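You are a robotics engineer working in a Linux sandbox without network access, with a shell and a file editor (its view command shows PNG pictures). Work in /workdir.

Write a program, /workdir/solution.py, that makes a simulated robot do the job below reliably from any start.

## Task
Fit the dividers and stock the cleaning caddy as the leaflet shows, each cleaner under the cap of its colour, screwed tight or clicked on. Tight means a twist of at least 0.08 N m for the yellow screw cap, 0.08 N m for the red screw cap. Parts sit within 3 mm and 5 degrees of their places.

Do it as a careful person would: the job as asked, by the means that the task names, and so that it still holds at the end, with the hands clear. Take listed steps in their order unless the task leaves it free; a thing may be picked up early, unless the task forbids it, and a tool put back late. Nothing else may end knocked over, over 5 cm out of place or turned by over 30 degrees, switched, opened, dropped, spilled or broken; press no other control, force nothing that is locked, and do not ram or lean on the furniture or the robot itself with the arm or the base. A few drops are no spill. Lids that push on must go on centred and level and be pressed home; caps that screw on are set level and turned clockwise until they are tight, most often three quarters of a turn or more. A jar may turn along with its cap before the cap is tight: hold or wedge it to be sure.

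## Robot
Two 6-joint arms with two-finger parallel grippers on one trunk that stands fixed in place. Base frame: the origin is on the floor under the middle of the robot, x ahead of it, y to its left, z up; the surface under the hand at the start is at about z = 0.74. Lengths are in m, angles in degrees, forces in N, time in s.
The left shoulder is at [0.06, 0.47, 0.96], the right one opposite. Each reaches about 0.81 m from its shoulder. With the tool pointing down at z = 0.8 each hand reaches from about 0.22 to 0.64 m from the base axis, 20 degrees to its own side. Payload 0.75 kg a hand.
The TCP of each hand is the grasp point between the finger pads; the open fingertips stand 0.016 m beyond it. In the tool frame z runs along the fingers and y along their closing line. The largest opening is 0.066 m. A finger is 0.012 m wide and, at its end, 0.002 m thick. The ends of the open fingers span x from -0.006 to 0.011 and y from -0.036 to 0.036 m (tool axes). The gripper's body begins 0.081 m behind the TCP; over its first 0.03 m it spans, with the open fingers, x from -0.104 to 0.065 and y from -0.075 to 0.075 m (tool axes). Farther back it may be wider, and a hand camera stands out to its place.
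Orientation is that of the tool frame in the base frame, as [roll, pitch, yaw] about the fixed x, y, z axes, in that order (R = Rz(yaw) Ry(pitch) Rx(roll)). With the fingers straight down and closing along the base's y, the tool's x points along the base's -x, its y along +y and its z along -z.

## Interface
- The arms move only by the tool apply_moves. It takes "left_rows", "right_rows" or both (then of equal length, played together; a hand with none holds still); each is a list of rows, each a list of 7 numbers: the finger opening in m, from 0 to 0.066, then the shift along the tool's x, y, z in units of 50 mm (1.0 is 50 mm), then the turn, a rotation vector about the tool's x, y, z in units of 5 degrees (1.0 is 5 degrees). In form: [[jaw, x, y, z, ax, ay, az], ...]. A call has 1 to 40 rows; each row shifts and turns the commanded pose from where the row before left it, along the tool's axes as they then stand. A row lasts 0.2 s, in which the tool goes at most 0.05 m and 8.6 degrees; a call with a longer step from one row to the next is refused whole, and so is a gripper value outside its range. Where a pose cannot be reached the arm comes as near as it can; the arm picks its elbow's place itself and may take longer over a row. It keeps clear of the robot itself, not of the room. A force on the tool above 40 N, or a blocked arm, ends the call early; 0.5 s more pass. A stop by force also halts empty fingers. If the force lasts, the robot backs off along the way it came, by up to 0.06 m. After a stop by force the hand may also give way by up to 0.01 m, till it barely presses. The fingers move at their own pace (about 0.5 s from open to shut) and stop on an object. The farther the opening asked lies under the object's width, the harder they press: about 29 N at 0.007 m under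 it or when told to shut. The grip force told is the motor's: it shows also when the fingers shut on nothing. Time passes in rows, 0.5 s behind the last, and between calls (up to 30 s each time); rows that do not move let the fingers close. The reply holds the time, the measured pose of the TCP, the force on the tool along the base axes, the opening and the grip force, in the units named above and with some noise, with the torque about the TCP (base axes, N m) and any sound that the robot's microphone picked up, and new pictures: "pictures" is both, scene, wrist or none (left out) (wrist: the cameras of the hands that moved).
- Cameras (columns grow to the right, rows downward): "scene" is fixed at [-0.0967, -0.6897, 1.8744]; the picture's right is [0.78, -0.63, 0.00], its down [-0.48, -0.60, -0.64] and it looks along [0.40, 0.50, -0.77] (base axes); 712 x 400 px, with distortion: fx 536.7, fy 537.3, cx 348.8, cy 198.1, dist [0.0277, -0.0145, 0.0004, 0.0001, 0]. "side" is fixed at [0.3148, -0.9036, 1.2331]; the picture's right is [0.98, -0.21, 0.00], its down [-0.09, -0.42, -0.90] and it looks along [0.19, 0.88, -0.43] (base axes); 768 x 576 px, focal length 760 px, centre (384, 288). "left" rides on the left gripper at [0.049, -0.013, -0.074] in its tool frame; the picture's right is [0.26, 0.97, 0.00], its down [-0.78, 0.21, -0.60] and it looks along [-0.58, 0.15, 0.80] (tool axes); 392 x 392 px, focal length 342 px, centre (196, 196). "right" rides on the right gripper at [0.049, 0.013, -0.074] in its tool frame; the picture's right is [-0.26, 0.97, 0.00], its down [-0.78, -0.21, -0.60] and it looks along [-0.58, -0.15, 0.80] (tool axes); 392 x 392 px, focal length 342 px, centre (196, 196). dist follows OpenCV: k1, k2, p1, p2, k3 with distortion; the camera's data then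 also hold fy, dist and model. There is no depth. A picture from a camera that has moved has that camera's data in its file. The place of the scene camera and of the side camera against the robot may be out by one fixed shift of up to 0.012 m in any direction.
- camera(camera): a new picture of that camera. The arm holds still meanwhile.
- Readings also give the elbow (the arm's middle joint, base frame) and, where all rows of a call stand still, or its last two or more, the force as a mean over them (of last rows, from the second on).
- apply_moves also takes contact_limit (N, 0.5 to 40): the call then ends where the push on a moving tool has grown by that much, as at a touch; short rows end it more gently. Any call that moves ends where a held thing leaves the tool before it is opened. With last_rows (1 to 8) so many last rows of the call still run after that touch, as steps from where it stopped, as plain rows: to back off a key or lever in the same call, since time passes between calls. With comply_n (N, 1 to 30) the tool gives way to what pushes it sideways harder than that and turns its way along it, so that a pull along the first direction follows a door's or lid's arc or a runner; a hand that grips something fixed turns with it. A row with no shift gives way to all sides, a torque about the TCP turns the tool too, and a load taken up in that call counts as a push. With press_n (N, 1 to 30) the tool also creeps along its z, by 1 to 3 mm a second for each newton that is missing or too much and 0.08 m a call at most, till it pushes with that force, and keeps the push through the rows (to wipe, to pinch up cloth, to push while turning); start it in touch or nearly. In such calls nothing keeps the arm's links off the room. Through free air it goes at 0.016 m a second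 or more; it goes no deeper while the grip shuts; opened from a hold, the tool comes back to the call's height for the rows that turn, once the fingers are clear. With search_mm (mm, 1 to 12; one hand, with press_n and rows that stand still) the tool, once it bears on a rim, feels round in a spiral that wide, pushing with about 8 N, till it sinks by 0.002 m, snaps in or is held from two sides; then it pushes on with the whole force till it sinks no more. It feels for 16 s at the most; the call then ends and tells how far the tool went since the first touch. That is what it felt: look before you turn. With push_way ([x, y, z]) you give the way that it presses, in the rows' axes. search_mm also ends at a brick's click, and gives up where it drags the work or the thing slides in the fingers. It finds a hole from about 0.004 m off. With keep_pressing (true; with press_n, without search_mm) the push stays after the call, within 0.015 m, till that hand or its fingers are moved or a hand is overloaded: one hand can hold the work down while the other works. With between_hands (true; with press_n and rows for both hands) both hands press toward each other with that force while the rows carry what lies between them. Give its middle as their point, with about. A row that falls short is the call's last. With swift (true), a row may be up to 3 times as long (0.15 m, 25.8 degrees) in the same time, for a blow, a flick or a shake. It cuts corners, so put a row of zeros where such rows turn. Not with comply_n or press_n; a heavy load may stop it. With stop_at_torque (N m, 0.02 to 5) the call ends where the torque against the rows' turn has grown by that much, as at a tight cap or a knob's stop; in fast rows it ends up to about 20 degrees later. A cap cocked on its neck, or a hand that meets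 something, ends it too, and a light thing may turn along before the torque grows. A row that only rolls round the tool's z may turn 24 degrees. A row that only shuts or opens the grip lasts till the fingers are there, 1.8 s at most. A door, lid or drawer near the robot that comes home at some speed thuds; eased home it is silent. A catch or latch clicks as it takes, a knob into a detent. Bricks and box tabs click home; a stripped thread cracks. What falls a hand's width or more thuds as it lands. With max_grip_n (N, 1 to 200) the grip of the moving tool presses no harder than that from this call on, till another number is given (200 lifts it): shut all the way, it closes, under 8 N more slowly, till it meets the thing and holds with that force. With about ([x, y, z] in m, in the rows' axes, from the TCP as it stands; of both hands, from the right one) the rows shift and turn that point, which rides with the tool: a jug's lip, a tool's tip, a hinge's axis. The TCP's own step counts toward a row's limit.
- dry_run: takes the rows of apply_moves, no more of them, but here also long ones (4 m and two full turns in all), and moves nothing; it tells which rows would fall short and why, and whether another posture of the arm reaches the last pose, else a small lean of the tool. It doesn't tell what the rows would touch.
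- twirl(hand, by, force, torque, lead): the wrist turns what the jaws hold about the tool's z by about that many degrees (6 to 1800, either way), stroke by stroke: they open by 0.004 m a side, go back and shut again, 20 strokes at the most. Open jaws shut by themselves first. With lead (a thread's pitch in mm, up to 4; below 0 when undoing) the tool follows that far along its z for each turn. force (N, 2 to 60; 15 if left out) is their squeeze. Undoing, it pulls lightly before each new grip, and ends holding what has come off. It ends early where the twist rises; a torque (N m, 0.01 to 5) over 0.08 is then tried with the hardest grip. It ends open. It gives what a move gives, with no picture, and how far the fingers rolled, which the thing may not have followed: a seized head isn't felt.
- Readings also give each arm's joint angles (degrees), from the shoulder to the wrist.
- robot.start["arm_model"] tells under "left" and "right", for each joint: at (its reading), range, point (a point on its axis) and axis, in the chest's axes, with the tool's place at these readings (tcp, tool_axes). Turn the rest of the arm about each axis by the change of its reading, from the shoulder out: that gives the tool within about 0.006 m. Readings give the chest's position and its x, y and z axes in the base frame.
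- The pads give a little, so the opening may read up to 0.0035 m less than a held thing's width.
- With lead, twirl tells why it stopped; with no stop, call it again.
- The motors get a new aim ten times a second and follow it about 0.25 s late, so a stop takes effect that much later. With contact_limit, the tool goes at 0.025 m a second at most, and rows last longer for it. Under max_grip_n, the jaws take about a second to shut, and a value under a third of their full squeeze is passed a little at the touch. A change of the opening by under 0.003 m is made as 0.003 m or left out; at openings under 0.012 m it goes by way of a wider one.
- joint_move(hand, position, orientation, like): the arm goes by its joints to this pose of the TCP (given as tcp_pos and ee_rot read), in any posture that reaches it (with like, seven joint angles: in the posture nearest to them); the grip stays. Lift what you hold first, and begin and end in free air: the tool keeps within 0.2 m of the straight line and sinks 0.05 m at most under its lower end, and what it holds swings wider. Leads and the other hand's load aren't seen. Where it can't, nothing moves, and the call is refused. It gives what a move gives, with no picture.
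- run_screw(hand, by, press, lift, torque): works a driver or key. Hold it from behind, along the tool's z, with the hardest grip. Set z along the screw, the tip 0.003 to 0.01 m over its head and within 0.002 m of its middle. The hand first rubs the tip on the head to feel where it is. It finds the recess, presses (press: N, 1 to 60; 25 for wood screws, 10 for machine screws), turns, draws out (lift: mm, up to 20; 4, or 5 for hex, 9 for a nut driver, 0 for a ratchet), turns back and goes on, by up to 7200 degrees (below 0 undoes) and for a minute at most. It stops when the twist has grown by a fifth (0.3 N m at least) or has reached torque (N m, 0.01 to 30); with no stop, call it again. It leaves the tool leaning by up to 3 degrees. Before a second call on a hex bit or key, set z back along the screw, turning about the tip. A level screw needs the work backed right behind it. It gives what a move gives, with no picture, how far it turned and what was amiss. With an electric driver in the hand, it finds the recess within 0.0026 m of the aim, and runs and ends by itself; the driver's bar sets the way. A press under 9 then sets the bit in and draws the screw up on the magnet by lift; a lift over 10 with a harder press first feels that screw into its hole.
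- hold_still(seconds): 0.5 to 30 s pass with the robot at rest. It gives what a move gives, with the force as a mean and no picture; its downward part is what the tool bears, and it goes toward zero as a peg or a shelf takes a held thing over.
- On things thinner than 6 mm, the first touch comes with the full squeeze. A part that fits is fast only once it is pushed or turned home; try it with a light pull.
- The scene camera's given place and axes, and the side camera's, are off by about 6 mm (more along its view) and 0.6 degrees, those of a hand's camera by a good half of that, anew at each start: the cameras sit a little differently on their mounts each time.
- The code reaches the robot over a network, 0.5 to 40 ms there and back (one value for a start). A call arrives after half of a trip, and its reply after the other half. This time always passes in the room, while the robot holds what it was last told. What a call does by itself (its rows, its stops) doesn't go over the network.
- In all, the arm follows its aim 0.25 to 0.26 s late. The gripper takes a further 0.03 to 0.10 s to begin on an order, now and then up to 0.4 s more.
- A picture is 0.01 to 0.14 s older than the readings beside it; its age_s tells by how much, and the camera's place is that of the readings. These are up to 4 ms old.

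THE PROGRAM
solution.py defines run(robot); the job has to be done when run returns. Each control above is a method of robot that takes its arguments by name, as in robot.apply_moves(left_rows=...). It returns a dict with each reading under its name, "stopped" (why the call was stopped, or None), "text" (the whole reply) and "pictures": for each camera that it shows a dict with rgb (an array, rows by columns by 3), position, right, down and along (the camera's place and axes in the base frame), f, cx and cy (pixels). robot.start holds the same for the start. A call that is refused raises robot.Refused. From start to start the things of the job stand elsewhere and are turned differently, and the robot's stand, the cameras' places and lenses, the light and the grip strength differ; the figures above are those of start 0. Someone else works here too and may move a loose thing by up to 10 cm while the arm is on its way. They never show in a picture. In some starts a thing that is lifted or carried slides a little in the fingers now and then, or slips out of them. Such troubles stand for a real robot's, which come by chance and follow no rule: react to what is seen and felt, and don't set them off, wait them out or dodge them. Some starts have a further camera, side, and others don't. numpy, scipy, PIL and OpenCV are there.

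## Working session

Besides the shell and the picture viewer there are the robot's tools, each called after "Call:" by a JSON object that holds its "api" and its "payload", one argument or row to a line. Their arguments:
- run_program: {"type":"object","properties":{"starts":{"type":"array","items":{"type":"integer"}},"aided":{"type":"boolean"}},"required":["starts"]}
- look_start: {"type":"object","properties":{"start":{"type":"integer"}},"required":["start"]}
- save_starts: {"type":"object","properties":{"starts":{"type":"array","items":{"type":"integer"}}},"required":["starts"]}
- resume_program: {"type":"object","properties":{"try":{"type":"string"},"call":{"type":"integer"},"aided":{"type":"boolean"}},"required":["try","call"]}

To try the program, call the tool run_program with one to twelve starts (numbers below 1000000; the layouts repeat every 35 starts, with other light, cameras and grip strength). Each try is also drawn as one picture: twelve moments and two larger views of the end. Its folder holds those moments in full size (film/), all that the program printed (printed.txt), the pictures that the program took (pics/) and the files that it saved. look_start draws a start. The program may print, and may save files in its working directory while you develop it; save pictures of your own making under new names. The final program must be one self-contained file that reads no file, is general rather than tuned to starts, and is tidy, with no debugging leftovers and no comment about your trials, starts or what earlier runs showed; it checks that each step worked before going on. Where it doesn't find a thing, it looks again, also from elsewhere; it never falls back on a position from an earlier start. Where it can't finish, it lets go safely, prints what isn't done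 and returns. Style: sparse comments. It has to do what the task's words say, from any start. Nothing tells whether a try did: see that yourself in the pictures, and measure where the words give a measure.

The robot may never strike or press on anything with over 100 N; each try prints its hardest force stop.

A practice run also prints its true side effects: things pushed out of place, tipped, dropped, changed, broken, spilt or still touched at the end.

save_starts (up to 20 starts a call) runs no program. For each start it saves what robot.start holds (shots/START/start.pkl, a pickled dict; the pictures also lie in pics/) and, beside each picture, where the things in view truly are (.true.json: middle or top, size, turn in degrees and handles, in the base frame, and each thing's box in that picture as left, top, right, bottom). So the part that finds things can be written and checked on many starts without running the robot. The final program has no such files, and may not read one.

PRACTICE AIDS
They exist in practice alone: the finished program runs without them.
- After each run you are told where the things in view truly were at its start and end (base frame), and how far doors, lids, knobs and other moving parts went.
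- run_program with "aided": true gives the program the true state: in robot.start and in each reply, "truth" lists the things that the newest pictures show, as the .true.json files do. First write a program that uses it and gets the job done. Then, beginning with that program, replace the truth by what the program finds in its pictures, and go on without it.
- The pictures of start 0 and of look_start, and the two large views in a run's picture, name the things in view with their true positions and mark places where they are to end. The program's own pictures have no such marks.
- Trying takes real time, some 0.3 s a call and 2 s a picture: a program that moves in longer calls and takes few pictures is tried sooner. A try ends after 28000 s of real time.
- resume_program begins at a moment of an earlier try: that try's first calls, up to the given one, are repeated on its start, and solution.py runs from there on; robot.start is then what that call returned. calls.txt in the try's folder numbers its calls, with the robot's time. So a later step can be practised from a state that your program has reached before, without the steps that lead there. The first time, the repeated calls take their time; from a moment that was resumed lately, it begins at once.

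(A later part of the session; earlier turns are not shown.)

```bash
cd /workdir && cat src/a_geom.py src/b_things.py src/d_belief.py src/e_arm.py
```

```text
from collections import namedtuple
from contextlib import suppress
from functools import lru_cache
from itertools import product

import cv2
import numpy as np
from scipy.linalg import block_diag
from scipy.spatial import ConvexHull
from scipy.spatial.transform import Rotation

MM = 0.001
DEG = np.pi / 180
UP = np.array([0.0, 0.0, 1.0])
TABLE = 0.74


def rot(v):
    return cv2.Rodrigues(np.asarray(v, float))[0]


def rotvec(R):
    return Rotation.from_matrix(R).as_rotvec()


def frame(p=(0, 0, 0), R=None):
    T = np.eye(4)
    T[:3, 3] = p
    if R is not None:
        T[:3, :3] = R
    return T


def standing(x, y, z, yaw=0.0):
    return frame((x, y, z), rot(UP * yaw))


def inv(T):
    return frame(-T[:3, :3].T @ T[:3, 3], T[:3, :3].T)


def carry(T, X):
    return np.asarray(X) @ T[:3, :3].T + T[:3, 3]


def nudge(T, d):
    """Shift a pose by d[:3] and turn it about its own origin by d[3:], both in the outer frame."""
    return frame(T[:3, 3] + d[:3], rot(d[3:]) @ T[:3, :3])


def gap(A, B):
    return np.r_[B[:3, 3] - A[:3, 3], rotvec(B[:3, :3] @ A[:3, :3].T)]


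def heading(T):
    return np.arctan2(T[1, 0] - T[0, 1], T[0, 0] + T[1, 1])


def tilt(T):
    return np.arccos(np.clip(abs(T[2, 2]), 0, 1))


def wrap(a, period=2 * np.pi):
    return (a + period / 2) % period - period / 2


def norm(v):
    return float(np.linalg.norm(v))


def ramp(x, lo, hi):
    return np.clip((x - lo) / (hi - lo), 0, 1)


def spread(side, height, lean, yaw):
    """Standard deviations of a pose, from mm and degrees."""
    return np.array([side * MM, side * MM, height * MM, lean * DEG, lean * DEG, yaw * DEG])


def skew(v):
    return np.array([[0, -v[2], v[1]], [v[2], 0, -v[0]], [-v[1], v[0], 0]])


class Solid:
    """A convex piece of a thing: its corners in mm, its paint, and whether its outline is measured."""

    def __init__(self, corners, paint, traced=True):
        self.verts = np.asarray(corners, float) * MM
        self.paint, self.traced = paint, traced
        planes = ConvexHull(self.verts).equations
        self.planes = planes[np.unique(planes.round(6), axis=0, return_index=True)[1]]
        self.centre = (self.verts.min(0) + self.verts.max(0)) / 2
        self.radius = np.linalg.norm(self.verts - self.centre, axis=1).max()

    def distance(self, points):
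        return (points @ self.planes[:, :3].T + self.planes[:, 3]).max(1).min()

    def hit(self, origin, rays):
        t = np.full(len(rays), np.inf)
        to = self.centre - origin
        near = np.flatnonzero(to @ to - (rays @ to) ** 2 < self.radius ** 2)
        if len(near):
            slope = rays[near] @ self.planes[:, :3].T
            slope[slope == 0] = 1e-12
            cross = -(self.planes[:, :3] @ origin + self.planes[:, 3]) / slope
            enter = np.where(slope < 0, cross, -np.inf).max(1)
            leave = np.where(slope > 0, cross, np.inf).min(1)
            ok = (enter < leave) & (enter > 0)
            t[near[ok]] = enter[ok]
        return t


def block(xs, ys, zs):
    return [(x, y, z) for x in xs for y in ys for z in zs]


def lathe(*rings):
    a = np.arange(40) * np.pi / 20
    return np.vstack([np.c_[r * np.cos(a), r * np.sin(a), np.full(40, z)] for r, z in rings])


def rounded(half, radius, z):
    a = np.concatenate([(k + np.linspace(0, 1, 4)) * np.pi / 2 for k in range(4)])
    side = np.repeat([(1, 1), (-1, 1), (-1, -1), (1, -1)], 4, axis=0)
    return np.c_[side * (np.asarray(half) - radius) + radius * np.c_[np.cos(a), np.sin(a)], np.full(16, z)]
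def caddy_shape():
    solids = [Solid(block((-102.6, 102.6), (-67.5, 67.5), (0, 4)), "white", traced=False),
              Solid(block((-44.4, 44.4), (-69.8, -69.5), (15.5, 48.4)), "teal")]
    for s in (1, -1):
        solids += [Solid(block((-105, 105), (s * 66.8, s * 69.5), (0, 62.3)), "white"),
                   Solid(block((s * 102.3, s * 105), (-69.5, 69.5), (0, 62.3)), "white"),
                   Solid(block((s * 105, s * 117.2), (-39.7, 39.7), (58.5, 62)), "white"),
                   Solid(block((s * 96.5, s * 102.6), (-4.5, 4.5), (4, 57)), "white", traced=False)]
        for xs in ((-39, -30), (30, 39)):
            solids.append(Solid(block(xs, (s * 61, s * 67.5), (4, 57)), "white", traced=False))
    return solids


def long_shape():
    teeth = ((-100.8, -36.8), (-32.2, 32.2), (36.8, 100.8))
    return [Solid(block((-100.8, 100.8), (-1.5, 1.5), (0, 27.5)), "teal")] + [
        Solid(block(xs, (-1.5, 1.5), (26, 55.9)), "teal") for xs in teeth]


def short_shape():
    return [Solid(block((-65.4, 65.4), (-1.5, 1.5), (28.3, 55.9)), "teal")] + [
        Solid(block((s * 2.3, s * 65.4), (-1.5, 1.5), (0, 30)), "teal") for s in (1, -1)]


def rack_shape(clips):
    return [Solid(solid.verts / MM + (0, y, 0), "teal") for divider, y in clips.items() for solid in divider.solids]


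def tray_shape():
    """The rim and the clips of the tray that holds the dividers and the caps, about its middle pair of clips."""
    return ([Solid(block((s * 117, s * 125), (-68, 230), (0, 13)), "none") for s in (1, -1)]
            + [Solid(block((-125, 125), ys, (0, 13)), "none") for ys in ((-68, -60), (222, 230))]
            + [Solid(block((s * 34, s * 46), (y - 6, y + 6), (0, 16)), "none") for s in (1, -1) for y in CLIPS])


def bottle_shape(colour):
    body = [rounded(24.6, 2.2, 0), rounded(26.6, 4.2, 2), rounded(26.6, 4.2, 83.8), rounded(23, 1, 87.4)]
    return [Solid(np.vstack(body), colour), Solid(lathe((25, 87.4), (11.7, 101)), colour),
            Solid(lathe((11.7, 101), (11.7, 110.6)), colour), Solid(lathe((10.7, 110.6), (10.7, 110.8)), "metal")]


def can_shape(colour):
    return [Solid(lathe((24.7, 0), (24.7, 101.4), (23.7, 102.4)), colour),
            Solid(lathe((21.2, 102.4), (10.9, 115.4)), "metal"), Solid(lathe((5.2, 115.4), (5.2, 125)), "metal")]


def shaker_shape(colour):
    return [Solid(lathe((26.7, 0), (26.7, 84.1), (25.7, 85.1)), colour),
            Solid(lathe((23.3, 85.1), (23.3, 94), (22.3, 95)), "metal")]


def cap_shape(colour, radius, height):
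    return [Solid(lathe((radius, 0), (radius, height - 0.6), (radius - 0.6, height)), colour)]


@lru_cache(maxsize=None)
def finger_shapes(jaw, traced):
    y = jaw / MM / 2
    tips = [Solid(block((-1.35, 8.28), (s * y, s * (y + 2.63)), (14.9,))
                  + block((-22.7, 20.5), (s * (y + 5.8), s * (y + 28.1)), (-45,)), "dark", traced) for s in (1, -1)]
    return tips + [Solid(block((-25, 25), (s * (y + 5), s * (y + 36)), (-45, -66)), "dark", False) for s in (1, -1)]


GRIPPER = [Solid(block(*spans), "dark", False) for spans in (
    ((-25, 25), (-75, 75), (-115, -78)), ((25, 68), (-25, 25), (-102, -80)),
    ((-115, -25), (-22, 22), (-160, -100)), ((-30, 30), (-35, 35), (-230, -115)))]
ROBOT_STAND = Solid(block((-300, 190), (-700, 700), (600, 823)), "none", False)
KEEP_OUT = Solid(block((-300, 190), (-700, 700), (600, 845)), "none", False)

# the leaflet's plan, seen from the label: colour, kind, column and row, in the order of its steps
STOCK = (("yellow", "bottle", -1, 1), ("blue", "can", 0, 1), ("orange", "can", 1, 1),
         ("green", "shaker", -1, -1), ("purple", "shaker", 0, -1), ("red", "bottle", 1, -1))
CELL = (69 * MM, 34 * MM)
CADDY_FLOOR = 4 * MM
CADDY_RIM = 62 * MM
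TRAY = 4 * MM
CLIPS = (-40, 0, 40)
CLEANER_SHAPES = {"bottle": bottle_shape, "can": can_shape, "shaker": shaker_shape}
CAP_SIZES = {"bottle": (17.5, 19.0), "can": (24.9, 31.8), "shaker": (27.4, 14.9)}
# how high a cap's foot stands on its cleaner when it is laid on, and when it is fast
CAP_RESTS = {"bottle": 104 * MM, "can": 101 * MM, "shaker": 87.3 * MM}
CAP_SEATS = {"bottle": 98.3 * MM, "can": 100 * MM, "shaker": 86.3 * MM}
SLIP = np.array([4 * MM, 0.7 * MM, 6 * MM, 1.5 * DEG, 6 * DEG, 1.5 * DEG])


def lever(R, p):
    """Maps a shift, and a turn about p, both in the axes R, to a twist about the base origin."""
    return np.block([[R, skew(p) @ R], [np.zeros((3, 3)), R]])


class Belief:
    """A Kalman filter over the errors of both arms, of their cameras and of every thing's pose."""

    def __init__(self):
        self.P, self.members = np.zeros((0, 0)), []

    def enrol(self, member, sigmas):
        first = len(self.P)
        self.P = block_diag(self.P, np.diag(sigmas ** 2))
        self.members.append(member)
        return np.arange(first, len(self.P))

    def fade(self, slots, keep, sigmas):
        self.P[slots] *= keep
        self.P[:, slots] *= keep
        self.P[slots, slots] += sigmas ** 2

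    def between(self, camera, node):
        """The node's pose in the camera, how the errors bear on it, and its covariance."""
        C, T = camera.where(), node.where()
        G = np.linalg.solve(lever(C[:3, :3], T[:3, 3]), node.jacobian() - camera.jacobian())
        return inv(C) @ T, G, G @ self.P @ G.T + np.diag(spread(0.1, 0.1, 0.05, 0.05) ** 2)

    def fuse(self, G, S, fit):
        PG, H = self.P @ G.T, fit.information
        change = PG @ np.linalg.solve(S, fit.step)
        self.P -= PG @ np.linalg.solve(np.eye(6) + H @ S, H) @ PG.T
        self.P = (self.P + self.P.T) / 2
        for member in self.members:
            member.correct(change[member.slots])


class Node:
    """An estimated pose, held in the frame of the hand or thing that carries it."""

    label = (0, 0)

    def __init__(self, belief, name, solids=(), pose=None, parent=None, sigmas=np.zeros(6)):
        self.belief, self.name, self.solids, self.pose, self.parent = belief, name, solids, pose, parent
        self.slots = belief.enrol(self, sigmas)

    def where(self):
        return self.pose if self.parent is None else self.parent.where() @ self.pose

    def jacobian(self):
        J = np.zeros((6, len(self.belief.P))) if self.parent is None else self.parent.jacobian()
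        axes = np.eye(3) if self.parent is None else self.parent.where()[:3, :3]
        J[:, self.slots] += lever(axes, self.where()[:3, 3])
        return J

    def correct(self, change):
        if self.pose is not None:
            self.pose = nudge(self.pose, change)

    def loosen(self, sigmas):
        self.belief.fade(self.slots, 1, sigmas)

    def slide(self, share, sigmas=SLIP):
        """Allow for a held thing's slip: it shifts between the pads and swings about the line through them."""
        B = np.linalg.inv(lever(np.eye(3), self.pose[:3, 3])) * sigmas * share
        self.belief.P[np.ix_(self.slots, self.slots)] += B @ B.T

    def put(self, pose, sigmas, parent=None):
        self.pose, self.parent = pose, parent
        self.belief.fade(self.slots, 0, sigmas)

    def hand_to(self, parent):
        T, J, P = self.where(), self.jacobian(), self.belief.P
        if parent is None:
            M = np.linalg.solve(lever(np.eye(3), T[:3, 3]), J)
        else:
            M = np.linalg.solve(lever(parent.where()[:3, :3], T[:3, 3]), J - parent.jacobian())
            T = inv(parent.where()) @ T
        P[self.slots] = M @ P
        P[:, self.slots] = P @ M.T
        self.pose, self.parent = T, parent


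class Thing(Node):
    def __init__(self, belief, name, kind, paint, solids):
        super().__init__(belief, name, solids)
        self.kind, self.paint, self.seat, self.origin = kind, paint, None, None
        self.fast = self.doubted = self.fallen = False
        corners = np.vstack([solid.verts for solid in solids])
        self.half, self.height = corners.max(0)[:2], corners[:, 2].max()
        if kind in ("can", "shaker"):
            self.label = 0.4 * self.height, 0.27 * self.height
        self.middle = UP * self.height / 2
        self.radius = np.linalg.norm(corners - self.middle, axis=1).max()

    def rides_on(self, carrier):
        return self.parent is carrier or isinstance(self.parent, Thing) and self.parent.rides_on(carrier)

    def corners(self):
        return carry(self.where(), np.vstack([solid.verts for solid in self.solids]))

    def centre(self):
        return carry(self.where(), self.middle)

    def top(self):
        return carry(self.where(), UP * self.height)
UPPER, FORE, HAND, CROOK = 0.3, 0.3, 0.1997, 0.06
LOWEST = np.array([-170, -60, 27, -150, 14, -168]) * DEG
HIGHEST = np.array([170, 66, 150, 150, 120, 168]) * DEG
FRICTION = np.array([0.15, 0.9, 0.6, 0.2, 0.3, 0.15]) * DEG
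LEVERS = np.array([0.55, 0.55, 0.4, 0.25, 0.25, 0.25])
STIFFNESS = np.array([43, 265, 227, 10.4, 37, 10.4])
ARM_ERRORS = np.r_[np.array([1.5, 1.5, 1.5, 3, 3, 3]) * DEG, spread(4, 4, 0.5, 0.5)]
WOBBLE = spread(1.35, 1.35, 0.27, 0.27)
MOUNT_ERRORS = spread(3, 3, 0.4, 0.4)


def about(axis, angle):
    return rot(np.eye(3)[axis] * angle)


def pointing(yaw, lean=0.0, roll=0.0):
    """Tool axes, fingers down: lean swings them toward yaw, about their closing line; roll swings them leftward."""
    return about(2, yaw) @ about(0, roll) @ about(1, -lean) @ np.diag([-1.0, 1, -1])


class Arm:
    """One arm: its kinematics, the errors of its readings, and the aim that its motors hold."""

    def __init__(self, belief, name, start):
        self.belief, self.name, self.side = belief, name, 1 if name == "right" else -1
        self.shoulder = np.round(np.add(start["chest position"], start["arm_model"][name]["point"][1]), 3)
        self.errors, self.sag = np.zeros(18), np.zeros(6)
        self.slots = belief.enrol(self, np.r_[ARM_ERRORS, WOBBLE])
        self.read, self.held, self.gripped = self.reading(start), None, 0.0
        self.sense(start)
        self.aim, self.jaw = self.read, self.width
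        self.mount = inv(self.read) @ camera_pose(start["pictures"][name])
        self.gains = np.ones(3, np.float32)
        self.camera = Node(belief, name + " camera", pose=self.mount, parent=self, sigmas=MOUNT_ERRORS)
        self.fingers = Node(belief, name + " fingers", pose=np.eye(4), parent=self)

    def reading(self, reply):
        turn = Rotation.from_euler("xyz", reply[self.name + "_ee_rot"], degrees=True)
        return frame(reply[self.name + "_tcp_pos"], turn.as_matrix())

    def sense(self, reply):
        self.q = np.radians(reply[self.name + "_joint angles"])[[0, 1, 3, 4, 5, 6]]
        self.width, self.force = reply[self.name + "_grip_width"], np.array(reply[self.name + "_contact_force"])
        self.stands_at(self.reading(reply))

    def stands_at(self, read):
        keep = self.likeness(read)
        self.errors[12:] *= keep
        self.belief.fade(self.slots[12:], keep, WOBBLE * np.sqrt(1 - keep ** 2) * (1.4 if self.held else 1))
        self.belief.fade(self.slots[:6], 1, np.full(6, 0.03 * DEG) * np.sqrt(1 - keep ** 2))
        q = self.solve(read)
        self.read, self.q = read, self.q if q is None else q

    def slipped(self):
        return self.held is not None and self.width < max(self.gripped - 4.5 * MM, 0.8 * MM)

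    def took(self, pic):
        self.stands_at(pic.given @ inv(self.mount))

    def likeness(self, T):
        d = gap(self.read, T)
        return np.exp(-(norm(d[:3]) + 0.2 * norm(d[3:])) / 0.25)

    def chain(self, q):
        """The tool's pose, and a point and the axis of each joint."""
        s = self.side
        waist = about(2, s * q[0])
        upper = waist @ about(1, q[1])
        fore = upper @ about(1, q[2] - np.pi / 2)
        rolled = fore @ about(0, s * q[3])
        hand = rolled @ about(1, q[4]) @ about(0, s * q[5])
        elbow = self.shoulder + upper @ (CROOK, 0, UPPER)
        wrist = elbow + FORE * fore[:, 0]
        points = np.array([self.shoulder, self.shoulder, elbow, wrist, wrist, wrist])
        axes = np.array([s * UP, waist[:, 1], waist[:, 1], s * fore[:, 0], rolled[:, 1], s * hand[:, 0]])
        return frame(wrist + HAND * hand[:, 0], hand @ about(1, np.pi / 2)), points, axes

    def solve(self, T):
        w = T[:3, 3] - HAND * T[:3, 2] - self.shoulder
        d, upper, crook = norm(w), np.hypot(CROOK, UPPER), np.arctan2(CROOK, UPPER)
        if not 0.1 < d < upper + FORE:
            return None
        waist = np.arctan2(w[1], w[0])
        shoulder = np.arccos(w[2] / d) - np.arccos((upper ** 2 + d * d - FORE ** 2) / (2 * upper * d)) - crook
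        elbow = np.pi - np.arccos((upper ** 2 + FORE ** 2 - d * d) / (2 * upper * FORE)) + crook
        M = (about(2, waist) @ about(1, shoulder + elbow - np.pi / 2)).T @ T[:3, :3] @ about(1, -np.pi / 2)
        return np.array([self.side * waist, shoulder, elbow, self.side * np.arctan2(M[1, 0], -M[2, 0]),
                         np.arccos(np.clip(M[0, 0], -1, 1)), self.side * np.arctan2(M[0, 1], M[0, 2])])

    def stand(self):
        return nudge(frame(self.shoulder), self.errors[6:12]) @ frame(-self.shoulder)

    def reached(self, q):
        return nudge(self.stand() @ self.chain(q + self.errors[:6])[0], self.errors[12:])

    def where(self):
        return self.reached(self.q)

    def joints(self, T, margin=0.0):
        """The joint readings at which the tool truly is at T, or None if that is out of range."""
        q = self.solve(inv(self.stand()) @ nudge(T, -self.errors[12:] * self.likeness(T)))
        if q is None:
            return None
        q = q - self.errors[:6]
        return q if (q > LOWEST + margin).all() and (q < HIGHEST - margin / 2).all() else None

    def jacobian(self):
        T, points, axes = self.chain(self.q + self.errors[:6])
        J = np.zeros((6, len(self.belief.P)))
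        J[:, self.slots] = np.hstack([np.vstack([np.cross(points, axes).T, axes.T]),
                                      lever(np.eye(3), self.shoulder), lever(np.eye(3), T[:3, 3])])
        return J

    def correct(self, change):
        self.errors += change

    def rest(self, q):
        """The middle of the band, about their aim, in which friction lets the joints come to rest."""
        out = np.hypot(*(self.chain(q)[1][3] - self.shoulder)[:2])
        return np.array([0, 1.15 * out, -0.27, 0, 0.17, 0]) * DEG + self.sag

    def rows(self, path):
        """Rows that lead the joints along a path; the aim runs ahead of them by their friction."""
        rows, last, self.way = [], self.q, np.zeros(6)
        for q in path:
            self.way = np.clip(self.way + (q - last) / (0.1 * DEG), -1, 1)
            aim = self.chain(np.maximum(q - self.rest(q) + self.way * FRICTION, LOWEST - 3 * DEG))[0]
            step = inv(self.aim) @ aim
            shift, turn = step[:3, 3], rotvec(step[:3, :3])
            # the shoulder lags if it has to lift a stretched arm fast
            lifting = (last[1] - q[1]) / np.interp(last[1], (0, 45 * DEG), (4.5 * DEG, 2.3 * DEG))
            parts = int(max(norm(shift) / 0.048, norm(turn) / (8.3 * DEG), lifting)) + 1
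            for k in range(parts):
                rows.append([self.jaw, *(rot(-turn * k / parts) @ shift / parts / 0.05), *(turn / parts / (5 * DEG))])
            self.aim, last = aim, q
        return rows

    def give(self, q, point, force):
        """How far each joint's aim has to lead for a point of the tool to push with this force."""
        T, points, axes = self.chain(q)
        return np.cross(axes, carry(T, point) - points) @ force / STIFFNESS

    def learn(self, before):
        """Follow the band's middle from where the joints came to rest after a free move."""
        aimed = self.solve(self.aim)
        if aimed is not None:
            off = wrap(self.q - aimed) - self.rest(self.q)
            moved = (self.q - before) * np.sign(self.way) > 0.15 * DEG
            beyond = off - np.clip(off, -FRICTION - 0.1 * DEG, FRICTION + 0.1 * DEG)
            change = np.where(moved, 0.3 * (off + np.sign(self.way) * FRICTION - beyond), 0) + beyond
            self.sag = np.clip(self.sag + change, -FRICTION - 0.4 * DEG, FRICTION + 0.4 * DEG)
```

```bash
cd /workdir && cat src/g_body.py src/h_search.py
```

```text
FAST, STEADY, SLOW = 0.04, 0.025, 0.008
OPEN = 0.066


class Trouble(Exception):
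    pass


def raised(T, dz):
    return frame(T[:3, 3] + UP * dz, T[:3, :3])


@lru_cache(maxsize=None)
def skin(solid, pitch):
    """Points spread over a solid's surface."""
    corners, points = solid.verts, []
    for a, b, c in corners[ConvexHull(corners).simplices]:
        n = int(max(norm(a - b), norm(b - c), norm(c - a)) / pitch) + 1
        points += [a + (b - a) * i / n + (c - a) * j / n for i in range(n + 1) for j in range(n + 1 - i)]
    points = np.vstack([corners, points])
    return points[np.unique(np.rint(points / pitch * 1.5), axis=0, return_index=True)[1]]


@lru_cache(maxsize=None)
def hand_skin(jaw, pitch=0.009):
    return np.vstack([skin(s, pitch) for s in finger_shapes(jaw, False)] + [skin(s, 0.02) for s in GRIPPER])


class Body(Scene):
    """Moving and looking."""

    def __init__(self, robot):
        super().__init__(robot.start)
        self.robot, self.heard = robot, ""

    def call(self, control, **arguments):
        try:
            reply = getattr(self.robot, control)(**arguments)
        except self.robot.Refused as refusal:
            raise Trouble(f"{control} was refused: {refusal}")
        self.heard += str(reply.get("heard", ""))
        for arm in self.arms:
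            arm.sense(reply)
        return reply

    def snap(self, arm):
        return self.robot.camera(camera=arm.name)["pictures"][arm.name]

    def shoot(self, arm):
        pic = Picture(self.snap(arm), arm.gains)
        arm.took(pic)
        return pic

    def look(self, arm, focus):
        return self.observe(arm, self.shoot(arm), self.known(), focus)

    def bones(self, arm, T):
        """Balls that cover the forearm, the hand and its load: their centres and radii."""
        q, y = arm.joints(T, -4 * DEG), max(arm.jaw, arm.width) / MM / 2
        points = arm.chain(arm.q if q is None else q)[1]
        balls = np.array([(3, y, 0, 19), (3, -y, 0, 19), (0, y + 17, -40, 28), (0, -y - 17, -40, 28),
                          (0, 45, -90, 42), (0, -45, -90, 42), (42, 0, -90, 30),
                          (-45, 0, -130, 40), (-90, 0, -125, 38), (0, 0, -150, 45)]) * MM
        balls = np.vstack([balls, np.insert(self.load_skin(arm, 0.03), 3, 0.008, axis=1)])
        fore = np.c_[np.linspace(points[2], points[3], 6), np.full(6, 0.05)]
        return np.vstack([np.c_[carry(T, balls[:, :3]), balls[:, 3]], fore])

    def other(self, arm):
        return self.left if arm is self.right else self.right

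    def apart(self, arm, T, balls=None):
        other = self.other(arm)
        a, b = self.bones(arm, T), self.bones(other, other.where()) if balls is None else balls
        return (np.linalg.norm(a[:, None, :3] - b[:, :3], axis=2) - a[:, 3:] - b[:, 3]).min()

    def room(self, points, skip):
        """How near the points come to any thing."""
        least = min(0.04, KEEP_OUT.distance(points))
        for thing in self.known() + ([] if self.rack.pose is None else [self.tray]):
            if thing in skip:
                continue
            near = carry(inv(thing.where()), points)
            near = near[np.linalg.norm(near - thing.middle, axis=1) < thing.radius + least]
            for solid in thing.solids if len(near) else ():
                least = min(least, solid.distance(near))
        return least

    def load_of(self, arm):
        return [thing for thing in self.known() if thing.rides_on(arm)]

    def load_skin(self, arm, pitch):
        poses = {thing: inv(arm.where()) @ thing.where() for thing in self.load_of(arm)}
        points = [carry(T, skin(solid, pitch)) for thing, T in poses.items() for solid in thing.solids]
        return np.vstack([np.zeros((0, 3))] + points)

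    def clearance(self, arm, T):
        """Room around the hand and its load in free travel; trays are allowed for by height alone."""
        hand = hand_skin(round(arm.width if arm.held else arm.jaw, 3))
        points = carry(T, np.vstack([hand, self.load_skin(arm, 0.015)]))
        return min(self.room(points, self.load_of(arm)), points[:, 2].min() - TABLE - 0.015)

    @staticmethod
    def route(arm, goals, pace, start=None):
        """A joint path through the goals, along straight lines where the joints allow; None if out of range."""
        q = arm.q if start is None else start
        path, T = [], arm.reached(q)
        for goal in goals:
            end = arm.joints(goal, -3 * DEG)
            if end is None:
                return None
            rough = arm.side * (end[0] - q[0] - end[5] + q[5])
            change = goal[:3, :3] @ T[:3, :3].T
            turn = rough + wrap(heading(change) - rough)
            rest, shift = rotvec(about(2, -turn) @ change), goal[:3, 3] - T[:3, 3]
            n = int(max(norm(shift), np.hypot(turn, norm(rest)) / 3.5) / pace) + 1
            line = [arm.joints(frame(T[:3, 3] + f * shift, about(2, f * turn) @ rot(f * rest) @ T[:3, :3]), -5 * DEG)
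                    for f in np.arange(1, n + 1) / n]
            if any(step is None for step in line) or np.abs(np.diff([q] + line, axis=0)).max() > 25 * DEG:
                line = list(np.linspace(q, end, int(norm((end - q) * LEVERS) / pace) + 2)[1:])
            path, T, q = path + line, goal, end
        return path

    def follow(self, paths, free=True):
        """Lead the arms along their joint paths."""
        before = {arm: arm.q for arm in paths}
        rows = {arm: arm.rows(path) for arm, path in paths.items()}
        count = max(map(len, rows.values()))
        rows = {arm: np.array(own + [[arm.jaw] + [0] * 6] * (count - len(own))) for arm, own in rows.items()}
        for first in range(0, count, 40):
            part = {arm.name + "_rows": own[first:first + 40].tolist() for arm, own in rows.items()}
            reply = self.call("apply_moves", **part)
            stopped = reply["stopped"] or ("out of reach" if "out of reach" in reply["text"] else None)
            if stopped:
                for arm in paths:
                    arm.aim = arm.read
                raise Trouble(f"stopped on the way: {stopped}")
        for arm in self.arms:
            if arm.slipped():
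                raise Trouble(f"the {arm.held.name} has slipped")
        for arm in paths if free else ():
            arm.learn(before[arm])

    def move(self, arm, *goals, pace=STEADY, free=True):
        path = self.route(arm, goals, pace)
        if path is None:
            raise Trouble(f"the {arm.name} hand does not reach that far")
        self.follow({arm: path}, free)

    def settle(self, arm, goal, point=(0, 0, 0), within=MM, tries=4):
        """Come down anew until this point of the tool is at its place; the joints stop a little at random."""
        for k in range(tries):
            miss = carry(goal, point) - carry(arm.where(), point)
            if norm(miss[:2]) < within * (1 + k / 8) and abs(miss[2]) < 3.5 * MM:
                return
            self.move(arm, self.drawn_in(arm, raised(goal, 0.007)), goal, pace=0.005)

    @staticmethod
    def drawn_in(arm, T):
        """The pose itself if it is in reach, else the nearest such pose toward the shoulder."""
        inward = (arm.shoulder - T[:3, 3]) * (1, 1, 0)
        for step in np.arange(0, 0.16, 0.01):
            near = frame(T[:3, 3] + step * inward / norm(inward), T[:3, :3])
            if arm.joints(near) is not None:
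                return near
        return T

    def leaned(self, arm, T, pivot):
        """The pose itself if it is in reach, else the pose tipped about the pivot until it is."""
        axis = about(2, self.bearing(arm, pivot))[:, 1]
        for angle in np.arange(0, 12) * DEG:
            near = frame(pivot, rot(-angle * axis)) @ frame(-pivot) @ T
            if arm.joints(near, -DEG) is not None:
                return near
        return T

    def way_to(self, arm, goal, start=None):
        """A joint path to the goal over everything in between."""
        here, best = arm.reached(arm.q if start is None else start), None
        pace, margin = (STEADY, 0.028) if arm.held else (FAST, 0.018)  # a load may have slid down in the fingers
        at_ends = min(margin, self.clearance(arm, here) - MM, self.clearance(arm, goal) - MM)

        def wanted(T):
            return margin if min(norm((T - end)[:2, 3]) for end in (here, goal)) > 0.03 else at_ends

        for rise in (None, 0, 0.02, 0.04, 0.07, 0.1, 0.14):
            level = max(here[2, 3], goal[2, 3]) + (rise or 0)
            vias = [self.drawn_in(arm, raised(T, level - T[2, 3])) for T in (here, goal) if level > T[2, 3] + MM]
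            path = self.route(arm, ([] if rise is None else vias) + [goal], pace, start)
            if path:
                spare = min(self.clearance(arm, T) - wanted(T) for T in map(arm.reached, path))
                if spare >= 0:
                    return path
                if best is None or spare > best[0] + 2 * MM:
                    best = spare, path
        if best is None:
            raise Trouble(f"the {arm.name} hand has no way to go")
        return best[1]

    def way_past(self, arm, goal):
        """A way to the goal past the other arm, if need be round by the arm's own side; None if there is none."""
        path = self.way_to(arm, goal)
        if self.brushes(arm, path):
            path = self.way_to(arm, self.home(arm))
            path = path + self.way_to(arm, goal, path[-1])
        return None if self.brushes(arm, path) else path

    def travel(self, arm, goal):
        """Go to the goal, at half speed near the other arm; that one goes home if it is in the way."""
        path, other, eased = self.way_past(arm, goal), self.other(arm), [arm.q]
        if path is None:
            self.follow({other: self.way_to(other, self.home(other))})
        for q in path or self.way_to(arm, goal):
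            eased += [(eased[-1] + q) / 2, q] if self.apart(arm, arm.reached(q)) < 0.05 else [q]
        self.follow({arm: eased[1:]})

    def brushes(self, arm, path):
        return min(self.apart(arm, arm.reached(q)) for q in path) < min(0.029, self.apart(arm, arm.where()) - MM)

    def back_off(self, arm, height):
        """Rise after a push or a stop."""
        goal = self.drawn_in(arm, raised(arm.where(), height))
        if arm.joints(goal, -3 * DEG) is None:
            goal = arm.reached(np.clip(arm.q - (0, height / LEVERS[1], 0, 0, 0, 0), LOWEST, HIGHEST))
        self.move(arm, goal, pace=0.015, free=False)
        self.take_aim(arm)

    def take_aim(self, arm):
        """Give the motors a known aim, where the arm stands."""
        arm.aim = arm.chain(arm.q - arm.rest(arm.q))[0]
        self.call("joint_move", hand=arm.name, position=arm.aim[:3, 3].tolist(),
                  orientation=Rotation.from_matrix(arm.aim[:3, :3]).as_euler("xyz", degrees=True).tolist(),
                  like=np.degrees(np.insert(arm.q, 2, 0)).tolist())

    def jaws(self, arm, opening, **options):
        arm.jaw = float(np.clip(opening, 0, OPEN))
        return self.call("apply_moves", **{arm.name + "_rows": [[arm.jaw, 0, 0, 0, 0, 0, 0]]}, **options)

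    @staticmethod
    def vantages(arm, target, yaw, lean, distance, swing):
        """Poses in reach whose camera has the target in the middle, each with its distance from the wish."""
        options = [(abs(turn) + abs(tip) + 90 * abs(scale - 1), turn, tip, scale) for turn, tip, scale in product(
            range(-swing, swing + 1, 15), range(-30, 41, 10), (1, 0.85, 1.15, 1.3, 1.5, 0.7))]
        for cost, turn, tip, scale in sorted(options, key=lambda option: option[0]):
            R = pointing(yaw + turn * DEG, lean + tip * DEG)
            T = frame(target - R @ carry(arm.camera.pose, UP * distance * scale), R)
            if T[2, 3] > TABLE + 0.08 and arm.joints(T, 6 * DEG) is not None:
                yield cost, T

    def first_clear(self, arm, options, works=(), passes=()):
        """The first pose that has room, clear of where the other hand works and passes, and a way past the former."""
        works, passes = ([self.bones(self.other(arm), T) for T in poses] for poses in (works, passes))
        cut_off = []
        for _, T in options:
            homeward = (self.home(arm) - T)[:3, 3]
            way = [(frame(f * homeward) @ T, balls, 0.032 - 0.03 * f) for f in (0, 0.2, 0.4) for balls in works]
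            way += [(T, balls, 0.032) for balls in passes]
            if all(self.apart(arm, P, balls) > least for P, balls, least in way) and self.clearance(arm, T) > 0.03:
                if not works or self.way_past(arm, T):
                    return T
                cut_off.append(T)
                if len(cut_off) == 8:
                    break
        if not cut_off:
            raise Trouble(f"the {arm.name} camera has no place to look from")
        return cut_off[0]

    def vantage(self, arm, target, yaw, lean, distance):
        return self.first_clear(arm, self.vantages(arm, target, yaw, lean, distance, 60))

    @staticmethod
    def bearing(arm, point):
        return np.arctan2(*(point - arm.shoulder)[1::-1])

    @staticmethod
    def home(arm):
        return frame((0.3, -0.33 * arm.side, 1.0), pointing(arm.side * 25 * DEG))
# views over the table: the point in their middle, and the hand's turn and lean in degrees
SURVEY = {"left": ((0.54, 0.13, 0), (0.47, 0.27, -10), (0.45, 0.08, 15), (0.65, 0.15, -45, 10)),
          "right": ((0.55, -0.38, 0), (0.56, -0.35, 35), (0.52, -0.13, 0), (0.52, -0.1, -35))}


class Search(Body):
    """Finding the things."""

    def __init__(self, robot):
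        super().__init__(robot)
        self.label_known = False

    def overview(self, arm, x, y, turn=0, lean=-8):
        target = np.array([x, y, TABLE + 0.03])
        return self.vantage(arm, target, self.bearing(arm, target) + turn * DEG, lean * DEG, 0.38)

    def study(self, arm, pic, wanted):
        if any(divider.pose is None or divider in wanted for divider in self.racked()):
            self.find_rack(arm, pic)
        shares = self.observe(arm, pic, self.known(), self.things)
        missing = [thing for thing in self.loose(self.caps + self.cleaners) if thing.pose is None or thing.doubted]
        for thing in dict.fromkeys(missing + wanted):
            if shares.get(thing, 0) < GOOD_FIT and self.find(arm, pic, thing):
                shares[thing] = 1.0
        return shares

    def find_rack(self, arm, pic):
        """In their tray's clips the dividers hide each other's borders, so they are first found as one."""
        clips = {divider: y for divider, y in zip(self.dividers, CLIPS) if divider in self.racked()}
        before, self.rack.solids = {divider: divider.pose for divider in clips}, rack_shape(clips)
        for divider in clips:
            divider.pose = None
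        found = self.find(arm, pic, self.rack)
        for divider, y in clips.items():
            divider.pose = before[divider]
            if found:
                divider.put(standing(0, y * MM, 0), spread(1.5, 0.5, 0.7, 0.5), self.rack)
                divider.hand_to(None)

    def calibrate(self, arm, shots):
        """The fingers show where the camera sits on the hand; the picture that agrees best with the rest is used."""
        fits = []
        for pic in shots:
            arm.took(pic)
            fits.append(self.fit_fingers(arm, pic))
        fits = [fit for fit in fits if fit[2] and fit[2].share > 0.6]
        if fits:
            self.belief.fuse(*min(fits, key=lambda a: sum(norm((a[2].step - b[2].step)[:3]) for b in fits)))

    def survey(self):
        """Look over the table. The pictures are gone through twice, as the first pass finds the wrists' errors."""
        shots = {arm: [] for arm in self.arms}
        for arm in self.arms:
            arm.jaw = OPEN
        for k in range(4):
            self.follow({arm: self.way_to(arm, self.overview(arm, *SURVEY[arm.name][k])) for arm in self.arms})
            for arm in self.arms:
                shots[arm].append(self.snap(arm))
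        for arm in self.arms:
            arm.gains = white_balance(shots[arm])
            shots[arm] = [Picture(data, arm.gains) for data in shots[arm]]
            self.calibrate(arm, shots[arm])
        prior = self.belief.P.copy()
        for _ in range(2):
            self.belief.P, self.label_known = prior.copy(), False
            for thing in [*self.things, self.rack]:
                thing.pose = None
            for arm in self.arms:
                arm.errors[[0, *range(6, 18)]] = 0
            for k in range(4):
                for arm in self.arms:
                    arm.took(shots[arm][k])
                for arm in self.arms:
                    self.study(arm, shots[arm][k], [self.caddy] if self.caddy.pose is None else [])
                    self.read_label(arm, shots[arm][k])

    def read_label(self, arm, pic):
        side = self.label_side(arm, pic) if self.caddy.pose is not None and not self.label_known else 0
        if side:
            self.label_known = True
            self.caddy.pose = self.caddy.pose @ standing(0, 0, 0, (side < 0) * np.pi)

    def seek(self, arm, thing):
        """Look for a thing around its last known place, then all over the table."""
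        arm = self.other(arm) if arm.held else arm
        spots = [] if thing.pose is None else [(*thing.centre()[:2], turn) for turn in (0, 40, -40)]
        tries = [(arm, spot) for spot in spots + list(SURVEY[arm.name])]
        tries += [(each, (x, -y * each.side, turn)) for each in (arm, self.other(arm))
                  for x, y, turn in product((0.55, 0.33), (0.1, 0.28, 0.45), (-25, 25))]
        for each, spot in tries:
            if each.held:
                continue
            try:
                self.travel(each, self.overview(each, *spot))
            except Trouble:
                continue
            if self.study(each, self.shoot(each), [thing]).get(thing, 0) > GOOD_FIT:
                return
        raise Trouble(f"the {thing.name} cannot be found")

    def find_label(self):
        arm = self.right
        for k in range(6):
            if self.label_known:
                return
            T = self.caddy.where()
            facing = heading(T) + np.pi / 2
            facing = wrap(facing - self.bearing(arm, T[:3, 3]), np.pi) + self.bearing(arm, T[:3, 3]) + (k % 2) * np.pi
            eye = arm if k < 4 else self.left
            try:
                self.travel(eye, self.vantage(eye, self.caddy.centre(), wrap(facing), 0, 0.28 + 0.04 * (k // 2)))
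            except Trouble:
                continue
            pic = self.shoot(eye)
            self.study(eye, pic, [self.caddy])
            self.read_label(eye, pic)
        if not self.label_known:
            raise Trouble("the caddy's label cannot be seen")
```

```bash
cd /workdir && cat src/i_handle.py
```

```text
PAD = np.array([1.5, 0, 6]) * MM
TIP = np.array([3.5, 0, 14.9]) * MM
SQUEEZE = {"push cap": 14}
GRIP_HEIGHTS = {"bottle": (75, 80), "shaker": (76,), "can": (88,)}
DIVIDER_RISE, STAND_OFF = 0.086, 0.07
Grip = namedtuple("Grip", "cost tool point width opening")


def gripping(cost, point, R, width, opening, pad=PAD):
    point = np.array(point, float)
    return Grip(cost, frame(point - R @ pad, R), point, width, opening)


class Handling(Search):
    """Choosing grips, and picking things up and letting them go."""

    def __init__(self, robot):
        super().__init__(robot)
        self.failed = []

    def grips(self, arm, thing):
        """Ways to take a thing, as tool poses in the thing's frame."""
        if thing is self.caddy:
            spots, rolls = (0, 12, -12), (0, 5, -5, 10, -10)
            for side, x, yaw, lean, roll in product((1, -1), spots, (0, 180), range(-10, 41, 10), rolls):
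                yield gripping(abs(x) + abs(lean) + 5 * abs(roll), np.array([x, side * 68, 49]) * MM,
                               pointing(yaw * DEG, lean * DEG, roll * DEG), 3 * MM, 0.03)
        elif thing.kind == "divider":
            spots = (0, 18, 55, 70, 82) if thing is self.dividers[0] else (18, 32, 45)
            rolls, opening, corner = range(-36, 37, 3), 0.02, thing.half[0] / MM - 9
            if thing.fallen:
                spots, rolls, opening = (*spots, corner), range(-25, 26, 5), 0.028
            for x, side, yaw, lean, roll in product(spots, (1, -1), (0, 180), range(0, 41, 10), rolls):
                yield gripping(0.12 * x + 25 * (x == corner) + 0.3 * lean + 2 * abs(roll), (side * x * MM, 0, 0.045),
                               pointing(yaw * DEG, lean * DEG, roll * DEG), 3 * MM, opening)
        else:
            piece = self.cap_on(thing) or thing
            base, width = heading(thing.where()), 2 * piece.half[0]
            heights = GRIP_HEIGHTS.get(piece.kind, (max(12, 700 * piece.height),))
            foot = 0 if piece is thing else piece.pose[2, 3]
            yaws = base + np.arange(4) * np.pi / 2 if piece.kind == "bottle" else np.radians(np.arange(-180, 180, 15))
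            rolls = (0, 3, -3) if piece in self.cleaners else (0,)
            for height, yaw, lean, roll, slack in product(heights, yaws, range(0, 36, 5), rolls, (18, 9)):
                turn = abs(wrap(yaw - self.bearing(arm, thing.centre()))) / DEG
                regrip = 100 if lean and thing.kind == "screw cap" else 0
                yield gripping(height - heights[0] + lean + regrip + 6 * abs(roll) + 0.2 * turn + 2 * (18 - slack),
                               UP * (foot + height * MM), pointing(yaw - base, lean * DEG, roll * DEG),
                               width, min(OPEN, width + slack * MM), PAD * UP if piece.kind == "screw cap" else PAD)

    def taking(self, thing, grip):
        """The tool's pose for a grip. A divider's lean is not followed: held so, it would jam in its clips."""
        T = thing.where()
        if thing in self.dividers and tilt(T) < (8 if thing.fallen else 90) * DEG:
            T = standing(*carry(T, grip.point), heading(T)) @ frame(-grip.point)
        return T @ grip.tool

    @staticmethod
    def backed(thing, tool, distance):
        """The tool on its way to a grip: above it, or back along the fingers if the thing may lie aslant."""
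        return tool @ frame(-distance * UP) if thing.fallen else raised(tool, distance)

    def hand_room(self, T, jaw, thing):
        points = hand_skin(round(jaw, 3), 0.004 if thing in self.dividers else 0.009)
        return self.room(carry(T, points), [thing, self.cap_on(thing)])

    def squared(self, thing, tool, point):
        """The tool's pose on the thing once the fingers have squeezed it square."""
        across = tool[:3, 1] * (1, 1, 0)
        if thing.kind in ("caddy", "divider", "bottle") and not self.cap_on(thing):
            across = np.rint(across / np.abs(across).max() * 0.7)
        turn = np.cross(tool[:3, 1], across / norm(across))
        R = rot(turn * np.arcsin(norm(turn)) / max(norm(turn), 1e-9)) @ tool[:3, :3]
        return frame(point - R @ (carry(inv(tool), point) * (1, 0, 1)), R)

    def too_low(self, tool):
        """Whether the hand's body comes near the tray, or near whatever stands beside the tray."""
        points = carry(inv(self.rack.pose) @ tool, np.vstack([solid.verts for solid in GRIPPER]))
        return (points[:, 2] < np.where((np.abs(points[:, :2]) < 0.135).all(1), 0.025, 0.075)).any()

    def placings(self, arm, thing, grip, places, rise, spare):
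        """The places at which a grip has room and reach, each as (cost, grip, place)."""
        options, held = [], self.squared(thing, grip.tool, grip.point)
        for extra, place in places:
            tool = place @ held
            if arm.joints(tool, 4 * DEG) is not None and arm.joints(raised(tool, rise), 2 * DEG) is not None:
                tool = raised(tool, 0.022 if thing.fallen else 0.006 if thing.kind == "divider" else 0)
                room = min(spare, self.hand_room(tool, min(OPEN, grip.width + 0.01), thing))
                if room > MM:
                    options.append((grip.cost + extra + 4 * max(0, 7 - room / MM), grip, place))
        return options

    def easiest(self, arm, thing, grips, places, lift, rise):
        """The easiest grip that has room and reach where the thing stands, and at one of its places if it has any."""
        options = []
        for tool in self.failed:
            grips = [grip._replace(cost=grip.cost + 30 * (tool[:3, 0] @ grip.tool[:3, 0] > 0.75)
                                   + 20 * (thing.fallen and abs((tool - grip.tool)[0, 3]) < 6 * MM)) for grip in grips]
        for grip in sorted(grips, key=lambda grip: grip.cost):
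            if options and grip.cost > min(option[0] for option in options):
                break
            tool = self.taking(thing, grip)
            if arm.joints(tool, 3 * DEG) is None or arm.joints(raised(tool, lift)) is None:
                continue
            openings = np.linspace(grip.opening, grip.width, 3 if thing in self.dividers else 1)
            spare = min(self.hand_room(tool, opening, thing) for opening in openings)
            if spare > MM and not (thing.fallen and self.too_low(tool)):
                options += self.placings(arm, thing, grip, places, rise, spare) if places else [(grip.cost, grip, None)]
        return min(options, key=lambda option: option[0])[1:] if options else None

    def choose(self, arm, thing, places, lift, rise):
        choice = self.easiest(arm, thing, self.grips(arm, thing), places, lift, rise)
        if choice is None:
            raise Trouble(f"no grip on the {thing.name} is in reach")
        return choice

    def reach_for(self, arm, thing, grip):
        """Look at a thing from close by and bring the open fingers down around it."""
        hover = STAND_OFF if thing.fallen else max(thing.height - grip.point[2], 0.008) + 0.03
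        arm.jaw = OPEN
        self.travel(arm, self.drawn_in(arm, self.backed(thing, self.taking(thing, grip), hover)))
        thing.loosen(spread(2, 0.2, 1.5 if thing.kind == "divider" else 0, 1))
        pic = self.shoot(arm)
        shares = self.observe(arm, pic, self.known(), [thing])
        seen = max(shares.get(thing, 0), shares.get(self.cap_on(thing), 0)) > GOOD_FIT
        if len(self.failed) > 1 or thing.fallen:  # in poor light, or among its like, its paint has to do
            seen = seen or self.filled(arm.camera.where(), pic, thing, thing.where())[1] > 0.7
        self.failed.append(grip.tool)
        if not seen:
            raise Trouble(f"the {thing.name} is not where it was")
        arm.jaw = grip.opening
        tool = self.leaned(arm, self.taking(thing, grip), carry(thing.where(), grip.point))
        self.move(arm, self.drawn_in(arm, self.backed(thing, tool, hover - 0.014)), pace=SLOW)
        self.move(arm, tool, pace=SLOW)
        if arm.where()[2, 3] > tool[2, 3] + (0.004 if arm.force[2] > 15 else 0.009):
            raise Trouble(f"the fingers do not come down around the {thing.name}")
        self.settle(arm, tool, within=2.5 * MM, tries=0 if thing.parent in self.arms else 2)
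        self.failed.pop()
        return tool

    def grasp(self, arm, thing, grip):
        tool = self.reach_for(arm, thing, grip)
        if thing.kind == "divider":  # tip it about its foot, or it would lever its tray along
            arm.jaw, foot = 0.009, carry(inv(tool) @ thing.where(), grip.point * (1, 1, 0.2))
            self.move(arm, tool @ frame((0, foot[1], 0)), pace=SLOW)
        self.jaws(arm, 0, max_grip_n=SQUEEZE.get((self.cap_on(thing) or thing).kind, 200))
        if not grip.width - 5 * MM < arm.width < grip.width + 6 * MM or arm.width < MM:
            raise Trouble(f"the fingers missed the {thing.name}")
        thing.origin = thing.where()
        thing.hand_to(arm)
        thing.pose = inv(self.squared(thing, inv(thing.pose), grip.point))
        arm.held, arm.gripped = thing, min(arm.width, grip.width)
        thing.slide(1, spread(1.5, 1.5, 0.1 if self.cap_on(thing) else 0.6 if thing in self.cleaners else 2, 1.5))

    def pick(self, arm, thing, grip, lift):
        on_tray = thing.parent is None
        self.grasp(arm, thing, grip)
        for other in self.loose(self.things) if on_tray else ():  # the tray may have shifted
            if other is not self.caddy and (other in self.cleaners) == (thing in self.cleaners):
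                other.loosen(spread(6, 0, 0, 2) if thing.kind == "divider" else spread(1, 0, 0, 0.3))
        lifted = self.drawn_in(arm, raised(arm.where(), lift))
        self.move(arm, lifted, pace=0.015)
        if thing in self.dividers and arm.where()[2, 3] < lifted[2, 3] - 0.014:
            self.failed.append(grip.tool)
            self.lower_back(arm)
            raise Trouble(f"the {thing.name} sticks")

    def holding(self, arm, pose):
        """The tool's pose that puts its load at this pose."""
        return self.leaned(arm, pose @ inv(arm.held.pose), pose[:3, 3])

    def release(self, arm, parent):
        thing, arm.held = arm.held, None
        thing.hand_to(parent)
        self.jaws(arm, arm.width + 0.011)
        return thing

    def let_go(self, arm, parent, height=0.05):
        self.release(arm, parent)
        self.move(arm, self.drawn_in(arm, raised(arm.where(), height)), pace=0.015)
        self.jaws(arm, OPEN)

    @staticmethod
    def stand(thing, z, sigmas):
        thing.put(standing(*thing.pose[:2, 3], z, heading(thing.pose)), sigmas, thing.parent)

    def put_back(self, arm):
        self.travel(arm, self.holding(arm, raised(arm.held.origin, 0.02)))
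        self.look(arm, [arm.held])
        self.lower_back(arm)

    def lower_back(self, arm):
        thing = arm.held
        self.move(arm, self.holding(arm, thing.origin), pace=0.005, free=False)
        self.let_go(arm, None)
        thing.put(thing.origin, spread(4, 1, 0.5, 4))

    def press(self, arm, point, forces, sound):
        """Push straight down with the fingertips, harder from one force to the next until the sound is heard."""
        options = []
        for turn in range(-90, 91, 30):
            R = pointing(self.bearing(arm, point) + turn * DEG)
            tool = self.leaned(arm, frame(point - R @ TIP, R), point)
            if arm.joints(tool, -DEG) is not None:
                room = min(0.015, self.hand_room(raised(tool, 0.02), 0.012, None), self.apart(arm, tool) / 2)
                options.append((room - abs(turn) * 2e-5, tool))
        if not options:
            raise Trouble(f"the {arm.name} hand does not reach that far")
        tool, arm.jaw = max(options, key=lambda option: option[0])[1], 0.012
        self.travel(arm, self.drawn_in(arm, raised(tool, 0.02)))
        self.move(arm, raised(tool, 0.005), pace=0.005)
        self.settle(arm, raised(tool, 0.005), TIP, 1.5 * MM)
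        q = arm.joints(tool, -3 * DEG)
        give, reached = arm.give(q, TIP, -UP), 0
        for force in forces:
            self.follow({arm: [q + f * give for f in [*np.linspace(reached, force, 6), force, force]]}, free=False)
            print('     pressed',force,gap(tool,arm.where())/U)  # dbg
            reached = force
            if sound in self.heard:
                break
        way_up = [arm.joints(self.drawn_in(arm, raised(tool, dz)), -5 * DEG) for dz in (0.01, 0.02, 0.035)]
        self.follow({arm: [q + f * give for f in np.linspace(reached, 0, 6)] + way_up}, free=False)
        self.jaws(arm, OPEN)

    def slide_tray(self, shift):
        """Slide the tray of dividers and caps, with the fingers astride its nearest divider."""
        arm, handle, load = self.left, self.dividers[2], self.loose(self.dividers + self.caps)
        grip, _ = self.choose(arm, handle, [], 0.03, 0.03)
        tool = frame(shift + 0.006 * shift / norm(shift)) @ self.reach_for(arm, handle, grip)
        arm.jaw = 0.012
        self.move(arm, self.leaned(arm, tool, tool[:3, 3]), pace=0.005, free=False)
        self.rack.pose = frame(shift) @ self.rack.pose
        for thing in load:
            thing.doubted = True
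            if thing in self.dividers:
                thing.put(frame(shift) @ thing.pose, spread(6, 1, 2, 4))
        self.jaws(arm, 0.026)
        self.back_off(arm, 0.05)
        for thing in load:
            if thing.doubted and not thing.fallen:
                self.seek(arm, thing)
```

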